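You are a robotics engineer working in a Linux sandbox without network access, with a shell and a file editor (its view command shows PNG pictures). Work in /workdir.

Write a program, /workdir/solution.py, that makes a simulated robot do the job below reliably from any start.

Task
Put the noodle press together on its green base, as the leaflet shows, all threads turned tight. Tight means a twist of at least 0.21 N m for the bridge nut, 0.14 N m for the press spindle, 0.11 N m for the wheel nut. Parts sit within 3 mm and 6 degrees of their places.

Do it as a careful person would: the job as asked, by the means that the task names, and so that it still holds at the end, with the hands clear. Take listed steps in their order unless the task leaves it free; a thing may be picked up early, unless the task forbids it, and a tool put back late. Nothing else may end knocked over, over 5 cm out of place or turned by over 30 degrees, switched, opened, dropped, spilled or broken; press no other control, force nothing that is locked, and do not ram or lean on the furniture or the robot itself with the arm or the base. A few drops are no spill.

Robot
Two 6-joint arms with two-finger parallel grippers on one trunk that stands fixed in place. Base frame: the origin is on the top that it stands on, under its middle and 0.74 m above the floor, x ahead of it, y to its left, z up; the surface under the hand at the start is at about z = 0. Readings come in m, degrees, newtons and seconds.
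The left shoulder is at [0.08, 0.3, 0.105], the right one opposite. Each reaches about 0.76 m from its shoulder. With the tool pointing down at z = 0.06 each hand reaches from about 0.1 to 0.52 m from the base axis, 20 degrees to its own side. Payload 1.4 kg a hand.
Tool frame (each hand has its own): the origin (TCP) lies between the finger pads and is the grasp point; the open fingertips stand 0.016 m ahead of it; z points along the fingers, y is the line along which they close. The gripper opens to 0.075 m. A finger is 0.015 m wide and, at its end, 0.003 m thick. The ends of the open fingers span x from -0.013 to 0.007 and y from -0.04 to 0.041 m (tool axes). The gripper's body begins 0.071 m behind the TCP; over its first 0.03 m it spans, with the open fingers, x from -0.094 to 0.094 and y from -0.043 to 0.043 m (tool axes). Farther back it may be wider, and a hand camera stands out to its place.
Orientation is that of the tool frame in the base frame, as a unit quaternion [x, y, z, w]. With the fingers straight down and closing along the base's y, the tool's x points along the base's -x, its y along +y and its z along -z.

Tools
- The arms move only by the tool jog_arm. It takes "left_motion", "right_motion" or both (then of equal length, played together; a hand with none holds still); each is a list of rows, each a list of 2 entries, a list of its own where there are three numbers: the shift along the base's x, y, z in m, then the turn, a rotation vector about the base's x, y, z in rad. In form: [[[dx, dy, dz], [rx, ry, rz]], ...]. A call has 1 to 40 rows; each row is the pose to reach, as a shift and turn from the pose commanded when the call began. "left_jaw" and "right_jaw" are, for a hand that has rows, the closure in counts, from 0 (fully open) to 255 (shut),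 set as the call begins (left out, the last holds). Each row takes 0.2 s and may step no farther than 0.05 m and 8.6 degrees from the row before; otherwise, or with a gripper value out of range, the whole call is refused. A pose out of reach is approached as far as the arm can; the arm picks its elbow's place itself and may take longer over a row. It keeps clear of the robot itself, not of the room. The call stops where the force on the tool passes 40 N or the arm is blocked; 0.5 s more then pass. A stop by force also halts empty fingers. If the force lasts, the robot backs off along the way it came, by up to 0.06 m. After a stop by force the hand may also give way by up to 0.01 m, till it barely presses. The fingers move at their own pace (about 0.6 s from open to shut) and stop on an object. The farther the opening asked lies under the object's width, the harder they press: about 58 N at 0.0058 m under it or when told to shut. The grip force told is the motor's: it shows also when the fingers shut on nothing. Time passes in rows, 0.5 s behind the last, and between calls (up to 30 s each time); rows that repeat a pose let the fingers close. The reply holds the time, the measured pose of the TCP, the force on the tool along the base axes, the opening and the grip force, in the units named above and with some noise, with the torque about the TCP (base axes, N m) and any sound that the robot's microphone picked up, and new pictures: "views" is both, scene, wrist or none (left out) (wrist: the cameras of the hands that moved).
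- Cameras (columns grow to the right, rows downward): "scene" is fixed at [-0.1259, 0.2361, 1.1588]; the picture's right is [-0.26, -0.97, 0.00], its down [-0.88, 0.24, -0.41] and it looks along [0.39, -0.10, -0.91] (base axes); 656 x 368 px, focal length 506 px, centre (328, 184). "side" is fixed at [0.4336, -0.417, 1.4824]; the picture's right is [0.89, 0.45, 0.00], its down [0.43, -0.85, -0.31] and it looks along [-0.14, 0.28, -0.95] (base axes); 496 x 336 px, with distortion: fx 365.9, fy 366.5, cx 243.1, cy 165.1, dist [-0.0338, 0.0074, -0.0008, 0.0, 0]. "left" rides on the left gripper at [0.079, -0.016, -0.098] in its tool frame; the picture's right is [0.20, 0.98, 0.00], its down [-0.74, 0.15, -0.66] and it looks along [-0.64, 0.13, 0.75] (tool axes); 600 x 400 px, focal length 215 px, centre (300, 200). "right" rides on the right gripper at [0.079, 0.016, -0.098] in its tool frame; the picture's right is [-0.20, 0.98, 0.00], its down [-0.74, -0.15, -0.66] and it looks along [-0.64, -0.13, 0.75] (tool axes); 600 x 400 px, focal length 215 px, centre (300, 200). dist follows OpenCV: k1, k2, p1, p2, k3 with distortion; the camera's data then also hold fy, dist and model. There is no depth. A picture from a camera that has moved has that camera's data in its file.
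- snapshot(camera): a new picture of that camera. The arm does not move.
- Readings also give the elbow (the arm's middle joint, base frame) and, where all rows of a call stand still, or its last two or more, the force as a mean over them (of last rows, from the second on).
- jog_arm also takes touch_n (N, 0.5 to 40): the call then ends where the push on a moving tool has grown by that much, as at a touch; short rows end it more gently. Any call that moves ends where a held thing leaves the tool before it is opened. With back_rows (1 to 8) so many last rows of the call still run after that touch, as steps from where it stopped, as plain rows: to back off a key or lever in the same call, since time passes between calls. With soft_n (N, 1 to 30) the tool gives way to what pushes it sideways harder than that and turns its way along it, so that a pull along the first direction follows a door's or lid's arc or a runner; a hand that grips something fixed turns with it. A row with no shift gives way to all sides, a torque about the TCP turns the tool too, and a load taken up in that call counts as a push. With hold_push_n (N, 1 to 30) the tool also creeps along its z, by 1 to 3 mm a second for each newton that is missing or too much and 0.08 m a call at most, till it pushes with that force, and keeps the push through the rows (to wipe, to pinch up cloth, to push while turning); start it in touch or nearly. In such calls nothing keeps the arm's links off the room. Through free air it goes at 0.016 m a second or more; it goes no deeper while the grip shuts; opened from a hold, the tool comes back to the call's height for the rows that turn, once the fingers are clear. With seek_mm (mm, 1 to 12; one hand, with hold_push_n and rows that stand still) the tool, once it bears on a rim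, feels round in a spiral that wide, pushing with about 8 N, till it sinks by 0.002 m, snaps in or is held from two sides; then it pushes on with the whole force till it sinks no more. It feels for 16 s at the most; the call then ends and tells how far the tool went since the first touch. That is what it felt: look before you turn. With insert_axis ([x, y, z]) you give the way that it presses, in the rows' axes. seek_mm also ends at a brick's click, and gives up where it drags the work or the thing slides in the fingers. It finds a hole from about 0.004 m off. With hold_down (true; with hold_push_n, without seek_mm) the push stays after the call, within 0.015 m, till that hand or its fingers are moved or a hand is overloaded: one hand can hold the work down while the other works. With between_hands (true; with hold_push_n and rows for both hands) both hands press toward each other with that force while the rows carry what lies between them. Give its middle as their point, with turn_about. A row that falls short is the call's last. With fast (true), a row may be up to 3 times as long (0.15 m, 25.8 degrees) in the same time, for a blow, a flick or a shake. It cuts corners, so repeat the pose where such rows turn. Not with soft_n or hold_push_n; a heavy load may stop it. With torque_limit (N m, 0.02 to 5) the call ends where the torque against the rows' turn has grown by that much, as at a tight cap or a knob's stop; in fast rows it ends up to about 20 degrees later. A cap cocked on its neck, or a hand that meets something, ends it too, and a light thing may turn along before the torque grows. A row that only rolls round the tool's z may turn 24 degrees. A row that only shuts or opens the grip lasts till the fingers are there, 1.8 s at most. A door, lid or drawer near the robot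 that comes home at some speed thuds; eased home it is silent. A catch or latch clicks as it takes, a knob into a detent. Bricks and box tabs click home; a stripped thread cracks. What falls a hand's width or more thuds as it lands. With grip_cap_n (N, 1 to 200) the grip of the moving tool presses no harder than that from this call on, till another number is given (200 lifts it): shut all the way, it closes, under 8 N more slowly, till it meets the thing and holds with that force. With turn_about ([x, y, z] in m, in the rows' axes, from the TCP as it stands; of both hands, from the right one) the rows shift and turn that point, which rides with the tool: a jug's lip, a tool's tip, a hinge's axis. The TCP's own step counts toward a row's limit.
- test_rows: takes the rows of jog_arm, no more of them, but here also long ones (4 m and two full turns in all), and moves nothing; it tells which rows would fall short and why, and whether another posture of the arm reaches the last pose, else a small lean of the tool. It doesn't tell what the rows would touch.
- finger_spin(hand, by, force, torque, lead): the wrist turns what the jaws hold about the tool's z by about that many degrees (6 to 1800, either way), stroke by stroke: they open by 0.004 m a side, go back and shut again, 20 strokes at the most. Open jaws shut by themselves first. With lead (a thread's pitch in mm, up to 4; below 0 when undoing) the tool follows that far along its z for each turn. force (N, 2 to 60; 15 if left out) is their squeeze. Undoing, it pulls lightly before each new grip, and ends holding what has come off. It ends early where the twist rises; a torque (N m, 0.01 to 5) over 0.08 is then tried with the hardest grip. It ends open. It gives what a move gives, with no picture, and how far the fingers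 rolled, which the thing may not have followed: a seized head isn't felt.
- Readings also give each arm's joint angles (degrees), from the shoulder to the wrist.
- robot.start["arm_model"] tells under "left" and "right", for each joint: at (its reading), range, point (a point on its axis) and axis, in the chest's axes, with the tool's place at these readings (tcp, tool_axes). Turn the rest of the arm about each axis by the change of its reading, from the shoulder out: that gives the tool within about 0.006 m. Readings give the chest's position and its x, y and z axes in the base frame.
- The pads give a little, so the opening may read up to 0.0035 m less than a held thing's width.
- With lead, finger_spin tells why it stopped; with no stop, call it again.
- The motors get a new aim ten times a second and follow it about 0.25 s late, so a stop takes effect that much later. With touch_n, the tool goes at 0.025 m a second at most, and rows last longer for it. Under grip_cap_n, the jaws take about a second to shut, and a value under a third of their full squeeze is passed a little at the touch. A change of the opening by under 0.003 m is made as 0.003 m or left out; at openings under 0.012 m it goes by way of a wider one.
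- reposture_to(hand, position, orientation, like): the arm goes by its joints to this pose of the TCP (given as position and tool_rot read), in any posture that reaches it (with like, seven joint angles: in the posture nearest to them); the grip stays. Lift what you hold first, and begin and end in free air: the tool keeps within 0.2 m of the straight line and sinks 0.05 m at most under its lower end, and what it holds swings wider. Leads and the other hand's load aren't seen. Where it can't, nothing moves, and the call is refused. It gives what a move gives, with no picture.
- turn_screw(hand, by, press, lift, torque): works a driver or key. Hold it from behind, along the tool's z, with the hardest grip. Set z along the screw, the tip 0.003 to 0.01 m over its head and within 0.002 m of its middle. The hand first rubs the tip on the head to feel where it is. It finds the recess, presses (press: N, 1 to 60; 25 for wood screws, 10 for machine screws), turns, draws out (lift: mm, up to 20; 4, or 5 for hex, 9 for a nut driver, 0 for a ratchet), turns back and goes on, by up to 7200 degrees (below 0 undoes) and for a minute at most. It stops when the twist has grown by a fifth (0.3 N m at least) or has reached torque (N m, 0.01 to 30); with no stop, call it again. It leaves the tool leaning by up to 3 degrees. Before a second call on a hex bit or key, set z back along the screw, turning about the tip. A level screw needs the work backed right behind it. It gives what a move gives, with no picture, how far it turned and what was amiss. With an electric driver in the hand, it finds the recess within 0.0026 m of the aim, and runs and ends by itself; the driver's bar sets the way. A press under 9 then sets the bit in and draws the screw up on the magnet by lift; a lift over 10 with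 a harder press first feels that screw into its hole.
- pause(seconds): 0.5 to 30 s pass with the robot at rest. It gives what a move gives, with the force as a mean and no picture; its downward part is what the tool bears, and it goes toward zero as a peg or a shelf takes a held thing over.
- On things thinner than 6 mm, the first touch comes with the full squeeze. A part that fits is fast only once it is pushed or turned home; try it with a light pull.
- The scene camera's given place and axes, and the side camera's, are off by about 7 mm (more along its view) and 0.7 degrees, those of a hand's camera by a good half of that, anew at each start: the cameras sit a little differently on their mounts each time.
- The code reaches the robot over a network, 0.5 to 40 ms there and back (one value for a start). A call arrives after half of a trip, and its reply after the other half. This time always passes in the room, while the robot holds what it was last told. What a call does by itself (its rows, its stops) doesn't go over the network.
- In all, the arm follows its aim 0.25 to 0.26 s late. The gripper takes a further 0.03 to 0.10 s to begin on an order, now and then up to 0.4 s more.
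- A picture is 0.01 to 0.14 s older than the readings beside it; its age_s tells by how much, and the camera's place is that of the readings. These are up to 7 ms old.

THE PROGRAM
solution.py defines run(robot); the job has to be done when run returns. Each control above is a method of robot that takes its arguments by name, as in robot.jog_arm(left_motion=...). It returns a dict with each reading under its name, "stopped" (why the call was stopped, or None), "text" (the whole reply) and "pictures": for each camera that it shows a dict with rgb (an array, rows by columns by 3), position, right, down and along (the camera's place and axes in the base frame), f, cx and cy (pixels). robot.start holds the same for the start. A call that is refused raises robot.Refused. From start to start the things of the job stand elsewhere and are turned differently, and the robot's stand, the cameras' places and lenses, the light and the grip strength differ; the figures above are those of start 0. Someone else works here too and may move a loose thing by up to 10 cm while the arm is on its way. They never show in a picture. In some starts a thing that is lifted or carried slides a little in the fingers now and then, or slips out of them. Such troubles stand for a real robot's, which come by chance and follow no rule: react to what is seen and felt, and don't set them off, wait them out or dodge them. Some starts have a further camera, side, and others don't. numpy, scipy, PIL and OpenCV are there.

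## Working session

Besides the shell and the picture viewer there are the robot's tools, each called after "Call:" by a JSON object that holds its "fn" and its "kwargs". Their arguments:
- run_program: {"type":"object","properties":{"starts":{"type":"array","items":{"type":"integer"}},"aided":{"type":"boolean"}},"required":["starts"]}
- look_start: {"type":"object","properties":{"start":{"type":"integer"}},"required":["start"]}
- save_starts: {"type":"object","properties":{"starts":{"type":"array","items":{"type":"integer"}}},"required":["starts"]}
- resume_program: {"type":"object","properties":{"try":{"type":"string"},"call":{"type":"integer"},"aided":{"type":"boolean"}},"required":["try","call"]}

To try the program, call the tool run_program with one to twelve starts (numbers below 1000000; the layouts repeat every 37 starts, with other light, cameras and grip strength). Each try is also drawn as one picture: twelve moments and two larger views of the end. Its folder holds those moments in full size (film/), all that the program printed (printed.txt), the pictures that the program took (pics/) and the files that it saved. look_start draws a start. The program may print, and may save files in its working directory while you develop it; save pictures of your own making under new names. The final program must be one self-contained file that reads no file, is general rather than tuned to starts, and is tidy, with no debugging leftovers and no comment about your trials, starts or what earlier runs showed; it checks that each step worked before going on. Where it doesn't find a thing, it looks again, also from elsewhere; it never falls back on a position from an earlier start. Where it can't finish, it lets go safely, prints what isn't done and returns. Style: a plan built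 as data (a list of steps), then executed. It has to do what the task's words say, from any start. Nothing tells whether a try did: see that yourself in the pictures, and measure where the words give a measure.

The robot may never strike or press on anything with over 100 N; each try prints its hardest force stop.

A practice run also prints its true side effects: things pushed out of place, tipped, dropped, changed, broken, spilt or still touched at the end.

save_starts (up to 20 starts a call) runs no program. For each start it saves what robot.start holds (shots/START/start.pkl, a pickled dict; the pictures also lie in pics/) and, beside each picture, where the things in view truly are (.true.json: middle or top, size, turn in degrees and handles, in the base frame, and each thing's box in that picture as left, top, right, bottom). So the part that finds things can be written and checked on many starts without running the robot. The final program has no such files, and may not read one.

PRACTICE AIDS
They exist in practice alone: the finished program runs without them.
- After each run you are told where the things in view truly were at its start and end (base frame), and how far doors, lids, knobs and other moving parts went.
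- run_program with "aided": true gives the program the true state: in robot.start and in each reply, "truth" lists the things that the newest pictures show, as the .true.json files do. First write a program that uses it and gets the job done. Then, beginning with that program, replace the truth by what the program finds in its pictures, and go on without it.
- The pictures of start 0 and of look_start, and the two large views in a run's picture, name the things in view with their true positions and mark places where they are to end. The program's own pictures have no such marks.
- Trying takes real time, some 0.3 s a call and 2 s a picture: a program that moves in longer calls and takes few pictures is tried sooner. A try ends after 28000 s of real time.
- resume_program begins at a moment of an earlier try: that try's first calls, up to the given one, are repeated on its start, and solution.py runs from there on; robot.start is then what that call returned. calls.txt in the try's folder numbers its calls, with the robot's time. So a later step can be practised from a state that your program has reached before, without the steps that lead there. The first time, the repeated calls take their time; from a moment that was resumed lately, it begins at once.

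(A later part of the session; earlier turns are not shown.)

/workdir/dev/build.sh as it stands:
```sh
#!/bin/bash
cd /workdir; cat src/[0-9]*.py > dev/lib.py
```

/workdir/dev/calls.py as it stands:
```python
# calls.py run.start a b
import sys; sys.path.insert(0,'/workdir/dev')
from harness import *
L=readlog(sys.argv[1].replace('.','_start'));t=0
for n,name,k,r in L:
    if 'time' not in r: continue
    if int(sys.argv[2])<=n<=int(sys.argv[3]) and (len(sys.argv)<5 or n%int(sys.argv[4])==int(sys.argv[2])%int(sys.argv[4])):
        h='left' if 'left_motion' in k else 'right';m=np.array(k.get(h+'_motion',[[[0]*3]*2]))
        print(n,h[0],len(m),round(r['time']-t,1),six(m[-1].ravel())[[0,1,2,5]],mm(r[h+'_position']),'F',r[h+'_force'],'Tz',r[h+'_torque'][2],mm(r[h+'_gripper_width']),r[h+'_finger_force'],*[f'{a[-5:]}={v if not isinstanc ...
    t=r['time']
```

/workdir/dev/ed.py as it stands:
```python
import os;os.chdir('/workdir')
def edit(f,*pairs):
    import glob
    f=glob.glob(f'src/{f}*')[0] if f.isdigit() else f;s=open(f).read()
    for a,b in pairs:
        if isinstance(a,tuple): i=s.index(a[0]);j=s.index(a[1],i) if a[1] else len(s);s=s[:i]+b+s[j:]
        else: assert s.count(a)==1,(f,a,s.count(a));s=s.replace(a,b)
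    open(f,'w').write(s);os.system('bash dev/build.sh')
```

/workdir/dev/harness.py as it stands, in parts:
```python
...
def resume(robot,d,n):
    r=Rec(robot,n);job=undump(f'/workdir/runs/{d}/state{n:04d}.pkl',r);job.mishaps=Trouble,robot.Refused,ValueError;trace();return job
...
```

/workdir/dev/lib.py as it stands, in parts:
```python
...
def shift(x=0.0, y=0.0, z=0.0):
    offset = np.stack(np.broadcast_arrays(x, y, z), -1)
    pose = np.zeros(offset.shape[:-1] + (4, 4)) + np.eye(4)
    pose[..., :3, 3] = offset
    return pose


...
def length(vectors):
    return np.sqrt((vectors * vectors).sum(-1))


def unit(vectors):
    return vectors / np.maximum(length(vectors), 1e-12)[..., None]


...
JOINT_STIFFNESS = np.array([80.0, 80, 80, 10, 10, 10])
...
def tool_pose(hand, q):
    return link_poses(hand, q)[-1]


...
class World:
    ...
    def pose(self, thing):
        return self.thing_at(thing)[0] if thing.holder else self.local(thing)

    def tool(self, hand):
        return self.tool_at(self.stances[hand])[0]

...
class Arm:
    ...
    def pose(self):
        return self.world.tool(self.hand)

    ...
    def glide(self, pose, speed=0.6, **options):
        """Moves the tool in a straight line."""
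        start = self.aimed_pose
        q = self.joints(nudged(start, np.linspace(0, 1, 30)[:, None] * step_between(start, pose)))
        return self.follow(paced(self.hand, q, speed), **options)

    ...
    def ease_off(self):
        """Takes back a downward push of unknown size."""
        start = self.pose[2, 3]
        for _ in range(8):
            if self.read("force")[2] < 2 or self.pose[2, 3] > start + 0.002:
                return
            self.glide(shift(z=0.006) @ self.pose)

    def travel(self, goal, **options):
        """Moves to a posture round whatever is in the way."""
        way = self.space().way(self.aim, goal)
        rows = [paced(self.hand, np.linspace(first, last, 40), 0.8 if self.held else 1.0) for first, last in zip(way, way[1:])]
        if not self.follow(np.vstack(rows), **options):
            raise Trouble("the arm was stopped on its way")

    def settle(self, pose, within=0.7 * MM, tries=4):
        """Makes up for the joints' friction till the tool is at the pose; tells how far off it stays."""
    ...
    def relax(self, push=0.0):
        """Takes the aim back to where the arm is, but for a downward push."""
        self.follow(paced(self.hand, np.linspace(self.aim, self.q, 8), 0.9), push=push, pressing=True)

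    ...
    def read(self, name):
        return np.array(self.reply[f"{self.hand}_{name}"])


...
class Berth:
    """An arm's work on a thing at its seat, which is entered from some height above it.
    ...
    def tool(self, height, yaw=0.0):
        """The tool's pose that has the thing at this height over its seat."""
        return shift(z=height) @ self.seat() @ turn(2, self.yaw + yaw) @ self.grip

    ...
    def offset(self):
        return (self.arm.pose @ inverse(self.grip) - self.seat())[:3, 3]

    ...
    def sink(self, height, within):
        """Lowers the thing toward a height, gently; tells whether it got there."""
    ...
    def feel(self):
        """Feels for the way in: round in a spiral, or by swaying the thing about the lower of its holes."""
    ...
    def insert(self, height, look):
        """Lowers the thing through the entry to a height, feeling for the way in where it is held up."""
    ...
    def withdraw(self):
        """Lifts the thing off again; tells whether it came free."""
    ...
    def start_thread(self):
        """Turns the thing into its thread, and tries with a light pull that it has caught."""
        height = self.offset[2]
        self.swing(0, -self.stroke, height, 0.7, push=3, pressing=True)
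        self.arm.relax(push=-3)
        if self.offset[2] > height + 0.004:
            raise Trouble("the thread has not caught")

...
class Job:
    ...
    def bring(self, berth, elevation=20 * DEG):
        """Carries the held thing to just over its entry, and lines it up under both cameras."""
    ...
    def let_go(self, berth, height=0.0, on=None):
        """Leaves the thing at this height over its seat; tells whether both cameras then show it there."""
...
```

```bash
cd /workdir/dev; export OMP_NUM_THREADS=1; tail -c 750 /tmp/t39.txt; echo; python - <<'E'
from ed import edit
edit('50',
(('''    def ease_off(self):''','''    def travel('''),'''    def ease_off(self):
        """Takes back a push of unknown size and direction."""
        start, slopes = self.pose[2, 3], tool_slopes(self.hand, self.q)
        for _ in range(8):
            force = self.read("force") * [1, 1, self.pose[2, 3] < start + 0.002]
            force = np.r_[force[:2] * (length(force[:2]) > 3), force[2] * (force[2] > 2)]
            if not force.any():
                return
            give = 0.5 * slopes / JOINT_STIFFNESS @ slopes.T @ force
            self.glide(shift(*unit(give) * np.clip(length(give), 0.003, 0.01)) @ self.pose)

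'''),
('''        slopes = [(tool_pose(self.hand, q + step) - tool_pose(self.hand, q))[:, 2, 3] for step in np.eye(6) * 1e-4]
        return -push * 1e4 * np.transpose(slopes) / JOINT_STIFFNESS
''','''        return -push * tool_slopes(self.hand, q)[:, 2] / JOINT_STIFFNESS
'''))
edit('10',('''def joint_twists(links):''','''def tool_slopes(hand, q):
    """How the tool's position moves with each joint (3 x 6)."""
    return np.stack([1e4 * (tool_pose(hand, q + step) - tool_pose(hand, q))[..., :3, 3] for step in np.eye(6) * 1e-4], -1)


def joint_twists(links):'''))
edit('65',('''0.7, push=3, pressing=True)
        self.arm.relax(push=-3)
        if self.offset[2] > height + 0.004:''','''0.7, push=4.5, pressing=True)
        pressed = self.offset[2]
        self.arm.relax(push=-3)
        if self.offset[2] > min(height + 0.004, pressed + 0.003):'''))
E
cd /workdir/dev; cat > t41.py <<'E'
from harness import *
import glob
for f in sorted(glob.glob(f'/workdir/runs/{sys.argv[1]}_start*/notes.txt')):
    d=f.split('/')[3]
    for l in open(f):
        if l.startswith('STEP'): st=l.split()[-1]
        if ' FELT' in l: print(d[9:],st,l.strip()[:90])
E
python t41.py '03[34]'
```

```text
.65 p0.26; 38 e9 r[0] t0.82 p0.45; 37 e13 r[0] t0.63 p0.35; 61 e255 r[0] t0.39 p0.41; 60 e11 r[0] t0.74 p0.33; 59 e15 r[0] t0.74 p0.29; 58 e14 r[0] t0.63 p0.30; 57 e17 r[0] t0.82 p0.27; 55 e14 r[0] t0.6 p0.20; 54 e16 r[0] t0.81 p0.27; 53 e9 r[0] t0.83 p0.25; 52 e16 r[0] t0.7 p0.32; 50 e12 r[0] t0.67 p0.36; 49 e14 r[0] t0.48 p0.28; 48 e13 r[0] t0.61 p0.27; 93 e9 r[0] t0.63 p0.28; 65 e9 r[0] t0.7 p0.36; 47 e14 r[0] t0.63 p0.37; 46 e13 r[0] t0.68 p0.30; 45 e3 r[0] t0.69 p0.32; 44 e4 r[0] t0.79 p0.28; 43 e19 r[0] t0.68 p0.26; 108 e10 r[0] t0.63 p0.30; 79 e13 r[0] t0.78 p0.27; 56 e13 r[0] t0.51 p0.40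; 13 e12 r[0] t0.6 p0.30; 12 e17 r[0] t0.72 p0.25; 11 e14 r[0] t0.62 p0.20; 10 e16 r[0] t0.63 p0.30; 9 e13 r[0] t0.62 p0.26; 8 e7 r[0] t0.63 p0.26; 
48 spindle 694 FELT [11.9] [ 0.8 -0.4 11.9] 1 [0.4, -0.5, -0.2] 0.05 24.6 59.0
49 die 253 FELT [3.3] [-0.7  4.   3.3] 2 [0.3, -1.6, 0.6] 0.0 53.8 49.7
50 pillar 132 FELT [116.7] [  0.    1.  116.7] 0 [0.1, -0.6, 0.1] 0.0 22.8 56.2
52 pillar 190 FELT [114.4] [  0.4  -0.5 114.4] 0 [-0.4, 1.2, -1.1] -0.04 22.1 57.2
54 yoke 202 FELT [139.7 137.3] [  5.5  -3.9 138.5] -1 [0.8, -0.1, 2.3] -0.07 66.0 47.3
54 yoke 205 FELT [139.3 138.6] [  5.9  -4.1 139. ] -1 [0.9, 1.1, 4.9] -0.14 66.0 46.6
57 pillar 141 FELT [108.] [  0.2  -0.6 108. ] 0 [0.4, -0.4, -0.5] -0.02 22.6 54.4
58 spindle 687 FELT [7.7] [-2.2  4.5  7.7] 1 [-5.0, -12.2, 0.3] 0.05 24.8 54.7
60 nut 565 FELT [4.9] [0.6 1.2 4.9] -2 [5.3, 4.3, 0.1] -0.06 27.0 54.8
61 pillar 138 FELT [130.] [ -0.9   0.3 130. ] 0 [1.4, 1.0, -0.6] 0.0 22.3 58.0
61 pillar 390 FELT [47.] [-0.2  0.2 47. ] 0 [0.5, -0.2, 0.5] -0.01 22.8 58.1
37 pillar 375 FELT [46.7] [-0.3  0.3 46.7] 0 [0.4, 0.3, 1.1] -0.04 22.1 57.9
38 yoke 223 FELT [127.8 123.7] [  0.3   0.6 125.7] 0 [-0.4, -0.4, -0.1] 0.16 66.0 55.3
39 sieve 98 FELT [1.9] [1.1 0.6 1.9] 2 [-0.7, 1.5, 1.3] 0.0 2.3 58.5
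39 pillar 430 FELT [47.8] [ 0.2 -0.8 47.8] 0 [1.1, 0.5, 0.7] -0.01 22.7 58.1
39 nut 707 FELT [5.5] [-3.3 -4.6  5.5] 3 [6.4, 1.0, 0.4] -0.05 27.1 57.8
41 pan 66 FELT [2.5] [-2.7 -2.   2.5] 0 [-3.6, 3.5, -0.6] 0.0 2.7 50.7
41 pillar 146 FELT [113.5] [  0.1  -0.4 113.5] 0 [0.6, 0.1, 0.1] -0.02 22.7 51.2
62 pillar 126 FELT [117.] [  0.7   0.5 117. ] 0 [0.4, 0.6, -0.6] 0.0 22.4 56.9
67 pillar 133 FELT [115.5] [  0.3   0.7 115.5] 0 [-0.2, -0.1, 0.4] -0.01 22.9 59.9
```

```bash
cd /workdir/dev; cat exp.py
```

```text
from harness import *
@guarded
def whole(robot):
    trace();lib.run(Rec(robot));note('END')
def first(n):
  @guarded
  def run(robot):
    trace();del lib.PLAN[n:];lib.run(Rec(robot));note('END')
  return run
def drop(job,thing,rnd,to):
    arm=job.arms[thing.holder];w=job.world
    q1=mirrored(arm.hand,PARK);way=arm.space().way(arm.aim,arm.joints(Berth(arm,thing,to.copy,.03,False).tool(0.2)))
    q=np.vstack([paced(arm.hand,np.linspace(a,b,40),0.8) for a,b in zip(way,way[1:])]);k=min(rnd.integers(0,6),len(q)-3)
    if k>0: arm.follow(q[:k])
    arm.held=None;at=w.pose(thing)[:3,3];arm.follow(q[k:k+3],opening=min(arm.opening+0.006,.075));w.lose(thing);note(job.robot.n,'DROPPED from',at.round(2))
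def drops(table):
  @guarded
  def run(robot):
    trace();job=Job(Rec(robot));job.survey();s=int(os.getcwd().split('start')[-1]);w=job.world;rnd=np.random.default_rng(s)
    for i in table(s):
        step=PLAN[i]._replace(on='base');note('STEP',i,step.kind)
        C=[t for t in w.things if t.kind==step.kind];thing=C[rnd.integers(len(C))];job.wanted=thing;job.ruled_out=[];job.failed_grips=[];job.spent_spots=[];dropped=False
        for k in range(5):
            try:
                if not thing.holder: job.take(step,thing)
                if not dropped: dropped=True;drop(job,thing,rnd,job.seat_pose(step));job.find(thing);abs(w.pose(thing)[2,2])<.5 and rnd.random()<.5 and job.tow(thing,Chooser(w,thing).roll(w.pose(thing),job.allowed));job.take(step,thing)
                note('TAKEN');job.set_down(job.arms[thing.holder]);note('RESULT',tr(job,step.kind));break
            except job.mishaps as t: note('TROUBLE',t)
        job.leave()
    note('END')
  return run
```

```bash
cd /workdir; cat > solution.py <<'E'
import sys; sys.path.insert(0,'/workdir/dev')
from exp import *
@guarded
def run(robot):
    job=resume(robot,'034_start39',693);step=PLAN[13];thing=job.wanted;arm=job.arms[thing.holder]
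    for k,(dx,dy) in enumerate([(0,0),(3,0),(0,3),(-3,0),(0,-3)]):
        berth=Berth(arm,thing,partial(job.seat_pose,step),.014,True);job.bring(berth);arm.settle(shift(dx*MM,dy*MM)@berth.tool(.016),.9*MM)
        o=Berth.straighten;Berth.straighten=lambda *a:None;berth.feel();Berth.straighten=o
        if k<4: berth.withdraw()
    berth.sink(.0073,.001);berth.start_thread();job.let_go(berth,.0073,job.world.the('base'))
E
```

```text
(no output)
```

Call:
{"fn": "resume_program", "kwargs": {"try": "034_start39", "call": 693, "aided": true}}

```text
start 39: the program ran to its end; ended at 1564 s after 85 calls; force stops 0; side effects: none; picture: runs/035_start39/film.png
truly, at the start (base frame, m): drip pan middle [0.142, 0.469, 0.009], turned -127.0 degrees; noodle sieve middle [0.545, 0.664, 0.013], turned 168.0 degrees; barrel yoke middle [0.395, 0.49, 0.008], turned -61.0 degrees; noodle die middle [0.11, 0.167, 0.007], turned 7.0 degrees; dough barrel middle [0.098, 0.005, 0.03], turned 176.0 degrees; wooden plunger middle [0.464, -0.179, 0.04], turned -6.0 degrees; thrust pad middle [0.426, 0.004, 0.009], turned -48.0 degrees; press bridge middle [0.577, 0.487, 0.012], turned -61.0 degrees; short pillar middle [0.255, 0.373, 0.028], turned -107.0 degrees; tall pillar middle [0.375, 0.075, 0.05], turned -127.0 degrees; short pillar middle [0.192, 0.201, 0.028], turned -6.0 degrees; tall pillar middle [0.379, -0.006, 0.05], turned -91.0 degrees; hand wheel middle [0.339, 0.701, 0.006], turned 0.0 degrees; bridge nut middle [0.473, 0.219, 0.01], turned 73.0 degrees; bridge nut middle [0.428, -0.306, 0.01], turned 56.0 degrees; press spindle middle [0.478, 0.121, 0.013], turned 72.0 degrees
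truly, at the end (base frame, m): drip pan middle [0.359, 0.25, 0.027], turned -127.0 degrees; noodle sieve middle [0.358, 0.25, 0.034], turned 104.0 degrees; barrel yoke middle [0.36, 0.25, 0.081], turned -90.0 degrees; noodle die middle [0.36, 0.251, 0.09], turned 37.0 degrees; dough barrel middle [0.361, 0.25, 0.116], turned -15.0 degrees; wooden plunger middle [0.362, 0.25, 0.126], turned 34.0 degrees; thrust pad middle [0.361, 0.251, 0.167], turned 42.0 degrees; press bridge middle [0.36, 0.249, 0.195], turned -90.0 degrees; short pillar middle [0.36, 0.332, 0.045], turned -146.0 degrees; tall pillar middle [0.36, 0.333, 0.133], turned -106.0 degrees; short pillar middle [0.36, 0.168, 0.046], turned -14.0 degrees; tall pillar middle [0.36, 0.168, 0.133], turned -69.0 degrees; hand wheel middle [0.339, 0.701, 0.006], turned 0.0 degrees; bridge nut middle [0.36, 0.332, 0.207], turned -71.0 degrees; bridge nut middle [0.36, 0.168, 0.214], turned 42.0 degrees; press spindle middle [0.478, 0.121, 0.013], turned 72.0 degrees
```

```bash
cd /workdir; d=$(ls -d runs/035*); echo $d; grep -v look $d/notes.txt | cut -c1-120; cd dev; python calls.py 035.39 694 790 | grep -A4 "ek_mm" | cut -c1-100
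```

```text
runs/035_start39
705 FEEL [15.7] [-0.1 -0.8 15.7] 0 [-0.3, -0.5, -1.2] -0.01 27.1 57.9
706 !! the left tool went since the first touch: [-0.0027, 0.0004, -0.0009]
708 FELT [6.5] [-0.7 -1.6  6.5] 2 [1.7, 1.0, 1.8] 0.02 27.1 58.4
711 WITHDRAWN True [-7.   2.8 33.5] 0 [-1.1, 0.8, -0.6] 0.04 27.1 58.0
722 FEEL [16.3] [ 2.9 -0.7 16.3] 0 [-0.6, 1.4, -3.0] 0.01 27.1 57.9
723 !! the left tool went since the first touch: [-0.0056, -0.0044, -0.0005]
724 FELT [11.5] [-2.1  0.2 11.5] 1 [0.5, -0.4, 2.0] 0.02 27.1 58.1
726 WITHDRAWN True [-5.3  4.  26.6] 0 [-1.0, 0.1, -1.6] 0.0 27.1 58.0
735 FEEL [15.6] [ 0.7  2.8 15.6] 0 [0.2, -0.4, -0.3] 0.03 27.1 58.0
736 !! the left tool went since the first touch: [-0.0025, -0.004, -0.0074] | stopped in row 1 (left hand): it sank and 
736 FELT [8.5] [ 0.5 -2.2  8.5] 2 [-0.5, -1.0, -0.9] 0.01 27.1 57.7
738 WITHDRAWN True [-1.5 -0.3 31. ] 1 [-1.0, 1.1, -1.4] 0.04 27.1 57.9
748 FEEL [15.3] [-2.8 -0.8 15.3] 0 [0.8, -0.1, -0.8] 0.01 27.1 58.1
749 !! the left tool went since the first touch: [0.0, 0.0002, -0.0011]
752 FELT [6.5] [ 1.3 -0.4  6.5] 1 [-2.1, 1.5, 0.2] 0.01 27.1 57.8
754 WITHDRAWN True [-0.4 -0.5 27.5] 1 [-0.7, 2.3, -3.4] 0.02 27.1 58.2
765 FEEL [16.4] [ 0.1 -3.2 16.4] 0 [-0.4, 1.2, -3.6] -0.01 27.1 58.1
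766 !! the left tool went since the first touch: [0.0, 0.0002, -0.001]
771 FELT [7.5] [1.5 0.2 7.5] 0 [-1.2, 2.2, -2.5] -0.03 27.1 58.1
773 pulled [-0.9 -1.7  7.3] -114 [-0.2, 1.7, -2.7] 0.02 27.1 58.2
706 l 1 18.0 [0. 0. 0. 0.] [343.2 144.4 231. ] F [4.1, 0.1, 5.3] Tz -0.02 27.1 58.3 ush_n=6 ek_mm=5 
707 l 1 0.7 [ 6.3 -0.3  8.2  0. ] [344.9 145.7 231.7] F [2.9, 1.0, -0.3] Tz 0.02 27.1 57.6 
708 l 1 0.8 [3.8 1.6 2.7 0. ] [346.4 147.2 232.5] F [1.7, 1.0, 1.8] Tz 0.02 27.1 58.4 
709 l 4 1.3 [ 0.6  1.2 14.1  0. ] [346.7 146.  234.2] F [5.6, 0.9, -2.5] Tz -0.03 27.1 58.0 
710 l 4 1.4 [ 1.2  1.8 14.1  0. ] [336.7 151.7 241.2] F [0.7, -0.8, -1.0] Tz -0.01 27.1 58.1 
--
723 l 1 17.7 [0. 0. 0. 0.] [347.7 143.2 239.6] F [-0.3, -1.9, 6.9] Tz 0.03 27.1 57.6 ush_n=6 ek_mm=5
724 l 4 1.4 [4.2 0.5 9.3 0. ] [345.8 149.1 237.8] F [0.5, -0.4, 2.0] Tz 0.02 27.1 58.1 
725 l 5 1.5 [ 1.5 -0.1 14.   0. ] [344.4 151.  240. ] F [-0.2, 0.0, -0.9] Tz 0.01 27.1 58.2 
726 l 5 1.6 [ 3.3 -2.  14.   0. ] [344.3 151.6 252.1] F [-1.0, 0.1, -1.6] Tz 0.0 27.1 58.0 
727 r 18 4.4 [-153.4 -534.8  115.4  -51.6] [ 216.8 -484.2  289.9] F [1.2, 0.0, 3.2] Tz -0.05 44.1 0.
--
736 l 1 11.8 [0. 0. 0. 0.] [346.8 146.1 233.6] F [-0.5, -1.0, -0.9] Tz 0.01 27.1 57.7 ush_n=6 ek_mm=
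737 l 4 1.4 [-0.3  1.5 14.   0. ] [346.2 146.6 235.8] F [-0.1, -0.1, -2.2] Tz 0.01 27.1 57.9 
738 l 5 1.6 [ 0.4  1.  14.   0. ] [345.2 147.9 256.2] F [-1.0, 1.1, -1.4] Tz 0.04 27.1 57.9 
739 r 18 4.1 [-155.2 -535.1  117.   -52.1] [ 217.5 -484.6  290.3] F [0.9, 0.3, -0.2] Tz -0.08 44.1 0
740 l 8 2.3 [ 3.1 -0.3 -0.3 -2. ] [348.7 146.7 257.8] F [0.4, -1.7, 1.1] Tz 0.04 27.1 58.2 
--
749 l 1 18.2 [0. 0. 0. 0.] [348.9 148.  231.3] F [-1.7, 0.1, 7.7] Tz -0.05 27.3 58.7 ush_n=6 ek_mm=5
750 l 4 1.3 [4.3 0.8 9.3 0. ] [349.9 149.3 231.7] F [-5.1, 0.6, 1.9] Tz 0.04 27.1 57.6 
751 l 1 0.8 [-8.2  3.6 -4.2 -0. ] [348.9 148.7 231.5] F [-0.1, -3.8, 7.1] Tz 0.06 27.1 57.7 
752 l 4 1.3 [ 4.4 -5.3  7.1 -0. ] [349.6 147.6 231.5] F [-2.1, 1.5, 0.2] Tz 0.01 27.1 57.8 
753 l 4 1.4 [-0.9  0.2 13.9 -0. ] [349.2 147.  236.8] F [0.3, 0.9, -2.1] Tz 0.03 27.1 58.3 
--
766 l 1 17.9 [0. 0. 0. 0.] [349.2 147.4 230.1] F [-1.2, 1.8, 4.4] Tz -0.03 27.1 58.2 ush_n=6 ek_mm=5
767 l 1 0.8 [3.6 0.7 7.9 0. ] [350.4 149.1 230.4] F [-4.6, 2.6, 1.6] Tz 0.01 27.1 58.0 
768 l 1 0.7 [-6.7  6.9 -2.7  0. ] [349.4 148.7 230.9] F [-0.8, -4.1, 8.0] Tz 0.04 27.1 58.1 
769 l 4 1.4 [ 4.1 -5.3  7.3 -0. ] [350.2 148.2 230.8] F [-2.7, 3.1, -1.5] Tz 0.0 27.1 57.9 
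770 l 1 0.7 [-5.1  8.5 -1.5  0. ] [349.5 149.1 231.2] F [0.9, -3.5, 4.7] Tz 0.09 27.1 58.4 
```

```bash
cd /workdir && ls && wc -l src/* && grep -n "def ease_off" -A45 src/50_motion*
```

```text
cache
dev
pics
runs
shots
solution.py
src
src_018
src_024
src_027
src_029
src_031
src_033
src_034
start0
tab.py
v
    23 src/00_head.py
   158 src/10_geom.py
   224 src/20_shapes.py
   530 src/30_vision.py
   393 src/40_find.py
   268 src/50_motion.py
   319 src/60_plan.py
   175 src/65_berth.py
   495 src/70_job.py
  2585 total
225:    def ease_off(self):
226-        """Takes back a push of unknown size and direction."""
227-        start, slopes = self.pose[2, 3], tool_slopes(self.hand, self.q)
228-        for _ in range(8):
229-            force = self.read("force") * [1, 1, self.pose[2, 3] < start + 0.002]
230-            force = np.r_[force[:2] * (length(force[:2]) > 3), force[2] * (force[2] > 2)]
231-            if not force.any():
232-                return
233-            give = 0.5 * slopes / JOINT_STIFFNESS @ slopes.T @ force
234-            self.glide(shift(*unit(give) * np.clip(length(give), 0.003, 0.01)) @ self.pose)
235-
236-    def travel(self, goal, **options):
237-        """Moves to a posture round whatever is in the way."""
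238-        way = self.space().way(self.aim, goal)
239-        rows = [paced(self.hand, np.linspace(first, last, 40), 0.8 if self.held else 1.0) for first, last in zip(way, way[1:])]
240-        if not self.follow(np.vstack(rows), **options):
241-            raise Trouble("the arm was stopped on its way")
242-
243-    def settle(self, pose, within=0.7 * MM, tries=4):
244-        """Makes up for the joints' friction till the tool is at the pose; tells how far off it stays."""
245-        for _ in range(tries):
246-            miss = step_between(self.pose, pose)
247-            if length(miss[:3] * [1, 1, 0.6]) < within and length(miss[3:]) < max(0.7 * DEG, 5 * within):
248-                break
249-            self.glide(pose)
250-        return length((self.pose - pose)[:3, 3])
251-
252-    def stay(self, rows=1, **options):
253-        return self.follow(np.tile(self.aim, (rows, 1)), **{"pressing": True, **options})
254-
255-    def relax(self, push=0.0):
256-        """Takes the aim back to where the arm is, but for a downward push."""
257-        self.follow(paced(self.hand, np.linspace(self.aim, self.q, 8), 0.9), push=push, pressing=True)
258-
259-    def release(self):
260-        """Stops pressing, then opens the jaws."""
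261-        self.relax()
262-        if self.held:
263-            self.world.hand_over(self.held, None, spread_of(1, 1))
264-        self.held = None
265-        self.stay(opening=self.hold.opening, pressing=False)
266-
267-    def read(self, name):
268-        return np.array(self.reply[f"{self.hand}_{name}"])
```

```bash
cd /workdir && cat dev/ed.py dev/devsol.py dev/exp.py dev/sum.sh dev/build.sh; ls runs | tail -30
```

```text
import os;os.chdir('/workdir')
def edit(f,*pairs):
    import glob
    f=glob.glob(f'src/{f}*')[0] if f.isdigit() else f;s=open(f).read()
    for a,b in pairs:
        if isinstance(a,tuple): i=s.index(a[0]);j=s.index(a[1],i) if a[1] else len(s);s=s[:i]+b+s[j:]
        else: assert s.count(a)==1,(f,a,s.count(a));s=s.replace(a,b)
    open(f,'w').write(s);os.system('bash dev/build.sh')
import sys; sys.path.insert(0,'/workdir/dev')
from exp import *
run = whole
from harness import *
@guarded
def whole(robot):
    trace();lib.run(Rec(robot));note('END')
def first(n):
  @guarded
  def run(robot):
    trace();del lib.PLAN[n:];lib.run(Rec(robot));note('END')
  return run
def drop(job,thing,rnd,to):
    arm=job.arms[thing.holder];w=job.world
    q1=mirrored(arm.hand,PARK);way=arm.space().way(arm.aim,arm.joints(Berth(arm,thing,to.copy,.03,False).tool(0.2)))
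    q=np.vstack([paced(arm.hand,np.linspace(a,b,40),0.8) for a,b in zip(way,way[1:])]);k=min(rnd.integers(0,6),len(q)-3)
    if k>0: arm.follow(q[:k])
    arm.held=None;at=w.pose(thing)[:3,3];arm.follow(q[k:k+3],opening=min(arm.opening+0.006,.075));w.lose(thing);note(job.robot.n,'DROPPED from',at.round(2))
def drops(table):
  @guarded
  def run(robot):
    trace();job=Job(Rec(robot));job.survey();s=int(os.getcwd().split('start')[-1]);w=job.world;rnd=np.random.default_rng(s)
    for i in table(s):
        step=PLAN[i]._replace(on='base');note('STEP',i,step.kind)
        C=[t for t in w.things if t.kind==step.kind];thing=C[rnd.integers(len(C))];job.wanted=thing;job.ruled_out=[];job.failed_grips=[];job.spent_spots=[];dropped=False
        for k in range(5):
            try:
                if not thing.holder: job.take(step,thing)
                if not dropped: dropped=True;drop(job,thing,rnd,job.seat_pose(step));job.find(thing);abs(w.pose(thing)[2,2])<.5 and rnd.random()<.5 and job.tow(thing,Chooser(w,thing).roll(w.pose(thing),job.allowed));job.take(step,thing)
                note('TAKEN');job.set_down(job.arms[thing.holder]);note('RESULT',tr(job,step.kind));break
            except job.mishaps as t: note('TROUBLE',t)
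        job.leave()
    note('END')
  return run
#!/bin/bash
# sum.sh run [pattern]
for d in /workdir/runs/$1_start*; do echo "== ${d##*/}"; grep -E "${2:-TROUBLE|TIGHT|OTHERS|FIND|FOUND|END|Error|FEEL|BASE|TOW|ALT}" $d/notes.txt | uniq | cut -c1-${W:-110} | sed 's/  */ /g' | tr '\n' ';' | sed 's/STEP/\nSTEP/g'; echo; done
#!/bin/bash
cd /workdir; cat src/[0-9]*.py > dev/lib.py
031_start65
031_start93
032_start45
032_start46
032_start47
033_start48
033_start49
033_start50
033_start52
033_start53
033_start54
033_start55
033_start57
033_start58
033_start59
033_start60
033_start61
034_start37
034_start38
034_start39
034_start40
034_start41
034_start62
034_start63
034_start66
034_start67
034_start69
034_start72
034_start73
035_start39
```

```bash
cd /workdir && cat src/50_motion.py
```

```text
# ---------------------------------------------------------------- free space and ways through it

class Trouble(Exception):
    """Something did not go as planned."""


class BadGrip(Trouble):
    """The thing has to be held differently."""


class NoWay(Trouble):
    """An arm is hemmed in."""


AMPLE = 0.04
RANDOM = np.random.default_rng(0)


@lru_cache(None)
def body_balls(kind):
    """Points all through a thing, as balls without size."""
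    points = []
    for piece in SHAPES[kind]:
        if piece.half:
            section = list(product(*(np.linspace(-half, half, int(half / 0.008) + 2) for half in piece.half)))
        else:
            section = [radius * np.array([np.cos(angle), np.sin(angle)]) for radius in np.arange(piece.radius, 0, -0.018)
                       for angle in np.linspace(0, 2 * np.pi, int(radius / 0.003) + 5, endpoint=False)]
        heights = np.linspace(piece.low, piece.high, int((piece.high - piece.low) / 0.02) + 2)
        points += [(*spot, height, 0) for spot in section for height in heights]
    return np.array(points)


def gaps_between(balls, others):
    """Distances between the surfaces of each ball and each other ball."""
    first, second = balls[..., :3], np.swapaxes(others[..., :3], -1, -2)
    square = (first**2).sum(-1, keepdims=True) - 2 * first @ second + (second**2).sum(-2, keepdims=True)
    return np.sqrt(np.maximum(square, 0)) - balls[..., 3:] - others[..., None, :, 3]


class Space:
    """The room that one arm has, with its jaws at some opening and perhaps a load (kind, pose in the tool)."""

    def __init__(self, world, hand, opening, load=None, without=(), other_q=None):
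        self.hand, self.error, other = hand, world.belief["arm", hand], OTHER[hand]
        self.carried = hand_balls(hand, opening)
        self.fingers = slice(len(self.carried) - 2 * len(FINGER_BALLS), len(self.carried))
        if load:
            self.carried = np.vstack([self.carried, place_balls(load[1], body_balls(load[0]))])
        things = [(thing.kind, world.pose(thing)) for thing in world.things if thing.holder != hand and thing not in without]
        self.obstacles = [(SHAPES[kind], inverse(pose)) for kind, pose in things]
        self.bounds = np.float32([place_balls(pose, np.r_[bounding_ball(kind)][None])[0] for kind, pose in things])
        links = true_links(other, world.stances[other].q if other_q is None else other_q, world.belief["arm", other])
        moving = np.concatenate([arm_balls(links), place_balls(links[-1], HAND_HULL)], -2).reshape(-1, 4)
        self.robot = np.float32(np.vstack([MAST_BALLS, foot_balls(hand), foot_balls(other), moving]))

    def joints(self, poses):
        return true_joints(self.hand, poses, self.error)

    def room(self, q):
        """For rows of joint angles, the least distance to anything (AMPLE at most)."""
        if len(q) > 400:
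            return np.concatenate([self.room(q[i:i + 400]) for i in range(0, len(q), 400)])
        links = true_links(self.hand, q, self.error)
        arm, carried = np.float32(arm_balls(links)), np.float32(place_balls(links[-1], self.carried))
        balls = np.concatenate([carried, arm[:, 3:]], 1).reshape(-1, 4)
        gaps = np.minimum(balls[:, 2] - balls[:, 3], gaps_between(balls, self.robot).min(-1))
        for (pieces, into), near in zip(self.obstacles, gaps_between(self.bounds, balls) < AMPLE):
            if near.any():
                local = carry(into, balls[near, :3])
                gaps[near] = np.min([gaps[near]] + [piece_distance(piece, local) - balls[near, 3] for piece in pieces], 0)
        gaps = gaps.reshape(len(q), len(self.carried) + arm.shape[1] - 3) - 3 * MM
        gaps[:, self.fingers] += 7 * MM
        own = gaps_between(carried[:, ::2], arm[:, :11]).min((1, 2))
        wrist_out = carry(inverse(links[0]), links[4][:, None, :3, 3])[:, 0, 0] - 0.05
        return np.min([gaps.min(1), own, wrist_out], 0).clip(None, AMPLE)

    def ease(self, poses):
        """For tool poses: 1 where they are comfortable, 0 or less where they can't be taken."""
        q = self.joints(poses.reshape(-1, 4, 4))
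        ease = np.minimum((joint_leeway(q) - 2.5 * DEG) / (6 * DEG), ramp(q[:, 2], 27 * DEG, 50 * DEG))
        ease[ease > 0] = np.minimum(ease[ease > 0], (self.room(q[ease > 0]) - 2 * MM) / (4 * MM))
        return ease.reshape(poses.shape[:-2])

    def way(self, start, goal):
        """Postures between which the arm can move straight in its joints."""
        ends = np.array([start, goal])
        rooms = self.room(ends)
        for margin, tries in ((0.025, 120), (0.014, 400), (0.007, 1200)):

            def reach(first, last):
                q = np.linspace(first, last, int(joint_travel(last - first) / margin) + 2)
                wanted = np.minimum(margin, (rooms - 1.5 * MM + 0.15 * joint_travel(q[:, None] - ends)).min(1))
                for i in range(0, len(q), 16):
                    blocked = np.flatnonzero(self.room(q[i:i + 16]) < wanted[i:i + 16])
                    if len(blocked):
                        return q[max(i + blocked[0] - 2, 0)]
                return last

            way = connect(start, goal, reach, tries)
            if way:
                return shorten(way, reach)
        raise NoWay("there is no free way for the arm")


def joint_travel(change):
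    """About how far any point of the arm moves for a change of its joints."""
    return length(change * [0.5, 0.5, 0.45, 0.27, 0.2, 0.14])


def connect(start, goal, reach, tries):
    """Grows a tree of postures from either end till they meet."""
    if reach(start, goal) is goal:
        return [start, goal]
    trees = [[start]], [[goal]]

    def grow(tree, target):
        branch = tree[joint_travel(np.array([branch[-1] for branch in tree]) - target).argmin()]
        end = reach(branch[-1], target)
        if joint_travel(end - branch[-1]) > 0:
            tree.append(branch + [end])
        return end

    for attempt in range(tries):
        own, other = trees[attempt % 2], trees[1 - attempt % 2]
        upward = np.array([0, -0.5, -0.3, 0, 0, 0]) + RANDOM.normal(size=6) * [0.4, 0.3, 0.3, 0.4, 0.4, 0.6]
        target = own[RANDOM.integers(len(own))][-1] + RANDOM.uniform(0.1, 1) * upward
        end = grow(own, np.clip(target, JOINT_LOW + 4 * DEG, JOINT_HIGH - 4 * DEG))
        if own[-1][-1] is end and grow(other, end) is end:
            return trees[0][-1] + trees[1][-1][-2::-1]
    return None


def shorten(way, reach):
    for _ in range(2 if len(way) > 2 else 0):
        rest = [q for first, last in zip(way, way[1:]) for q in np.linspace(first, last, 4)[1:]]
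        way = way[:1]
        while rest:
            farthest = next((i for i in range(len(rest) - 1, 0, -1) if reach(way[-1], rest[i]) is rest[i]), 0)
            way, rest = way + [rest[farthest]], rest[farthest + 1:]
    return way


# ---------------------------------------------------------------- moving an arm

def paced(hand, q, speed):
    """Rows along a finely given path that start and end gently."""
    poses = tool_pose(hand, q)
    steps = step_between(poses[:-1], poses[1:])
    rows = np.max([length(steps[:, :3]) / 0.045, length(steps[:, 3:]) / (8 * DEG),
                   np.abs(np.diff(q, axis=0)).max(1) / (12 * DEG)], 0) / speed
    done = np.r_[0, np.cumsum(rows + 1e-9)]
    shares = np.r_[0.3, 0.7, np.ones(int(done[-1])), 0.6, 0.25] if done[-1] > 0.4 else np.ones(1)
    return np.array([np.interp(np.cumsum(shares) / shares.sum() * done[-1], done, joint) for joint in q.T]).T


class Arm:
    """Moves one arm in true coordinates.  Its aim is the posture it would have if nothing held it back."""

    def __init__(self, robot, world, hand):
        self.robot, self.world, self.hand = robot, world, hand
        self.aim, self.reply, self.held, self.hold = self.q, robot.start, None, None

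    @property
    def q(self):
        return self.world.stances[self.hand].q

    @property
    def opening(self):
        return self.world.stances[self.hand].opening

    @property
    def pose(self):
        return self.world.tool(self.hand)

    @property
    def aimed_pose(self):
        return self.world.arm_at(self.hand, self.aim + self.world.belief[self.world.stances[self.hand]])[0]

    def joints(self, poses):
        belief = self.world.belief
        return true_joints(self.hand, poses, belief["arm", self.hand]) - belief[self.world.stances[self.hand]]

    def space(self, without=()):
        load = self.held and (self.held.kind, self.world.local(self.held))
        return Space(self.world, self.hand, self.opening, load, without)

    def strain(self, q, push):
        """How far beyond each posture the soft joints must aim for the tool to push down with that force."""
        return -push * tool_slopes(self.hand, q)[:, 2] / JOINT_STIFFNESS

    def follow(self, q, pressing=False, push=0.0, opening=None, **options):
        """Runs through postures, one a row; tells whether it came to their end."""
        if opening is not None:
            options[self.hand + "_jaw"] = int(np.clip(round(255 * (1 - opening / FULL_OPENING)), 0, 255))
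        q = q + self.strain(q, push) if push else q
        while len(q):
            rows = step_between(tool_pose(self.hand, self.aim), tool_pose(self.hand, q[:40]))
            count = np.r_[length(rows[:, 3:]) > 140 * DEG, True].argmax()
            options[self.hand + "_motion"] = rows[:count].reshape(-1, 2, 3).tolist()
            self.reply = self.robot.jog_arm(**options)
            self.world.note(self.reply)
            whole = not self.reply["stopped"] and "out of reach" not in self.reply["text"]
            self.aim, q = q[count - 1] if whole and (pressing or count < len(q)) else self.q, q[count:]
            if self.held and (self.opening < 0.25 * self.hold.width or "left the tool" in self.reply["text"]):
                self.world.lose(self.held)
                self.held, self.aim = None, self.q
                raise Trouble("it slipped out of the fingers")
            if not whole:
                return False
        return True

    def glide(self, pose, speed=0.6, **options):
        """Moves the tool in a straight line."""
        start = self.aimed_pose
        q = self.joints(nudged(start, np.linspace(0, 1, 30)[:, None] * step_between(start, pose)))
        return self.follow(paced(self.hand, q, speed), **options)

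    def nudge(self, step):
        """Shifts and turns the aim of a tool that may be touching something."""
        return self.glide(nudged(self.aimed_pose, step), 0.35, pressing=True)

    def ease_off(self):
        """Takes back a push of unknown size and direction."""
        start, slopes = self.pose[2, 3], tool_slopes(self.hand, self.q)
        for _ in range(8):
            force = self.read("force") * [1, 1, self.pose[2, 3] < start + 0.002]
            force = np.r_[force[:2] * (length(force[:2]) > 3), force[2] * (force[2] > 2)]
            if not force.any():
                return
            give = 0.5 * slopes / JOINT_STIFFNESS @ slopes.T @ force
            self.glide(shift(*unit(give) * np.clip(length(give), 0.003, 0.01)) @ self.pose)

    def travel(self, goal, **options):
        """Moves to a posture round whatever is in the way."""
        way = self.space().way(self.aim, goal)
        rows = [paced(self.hand, np.linspace(first, last, 40), 0.8 if self.held else 1.0) for first, last in zip(way, way[1:])]
        if not self.follow(np.vstack(rows), **options):
            raise Trouble("the arm was stopped on its way")

    def settle(self, pose, within=0.7 * MM, tries=4):
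        """Makes up for the joints' friction till the tool is at the pose; tells how far off it stays."""
        for _ in range(tries):
            miss = step_between(self.pose, pose)
            if length(miss[:3] * [1, 1, 0.6]) < within and length(miss[3:]) < max(0.7 * DEG, 5 * within):
                break
            self.glide(pose)
        return length((self.pose - pose)[:3, 3])

    def stay(self, rows=1, **options):
        return self.follow(np.tile(self.aim, (rows, 1)), **{"pressing": True, **options})

    def relax(self, push=0.0):
        """Takes the aim back to where the arm is, but for a downward push."""
        self.follow(paced(self.hand, np.linspace(self.aim, self.q, 8), 0.9), push=push, pressing=True)

    def release(self):
        """Stops pressing, then opens the jaws."""
        self.relax()
        if self.held:
            self.world.hand_over(self.held, None, spread_of(1, 1))
        self.held = None
        self.stay(opening=self.hold.opening, pressing=False)

    def read(self, name):
        return np.array(self.reply[f"{self.hand}_{name}"])
```

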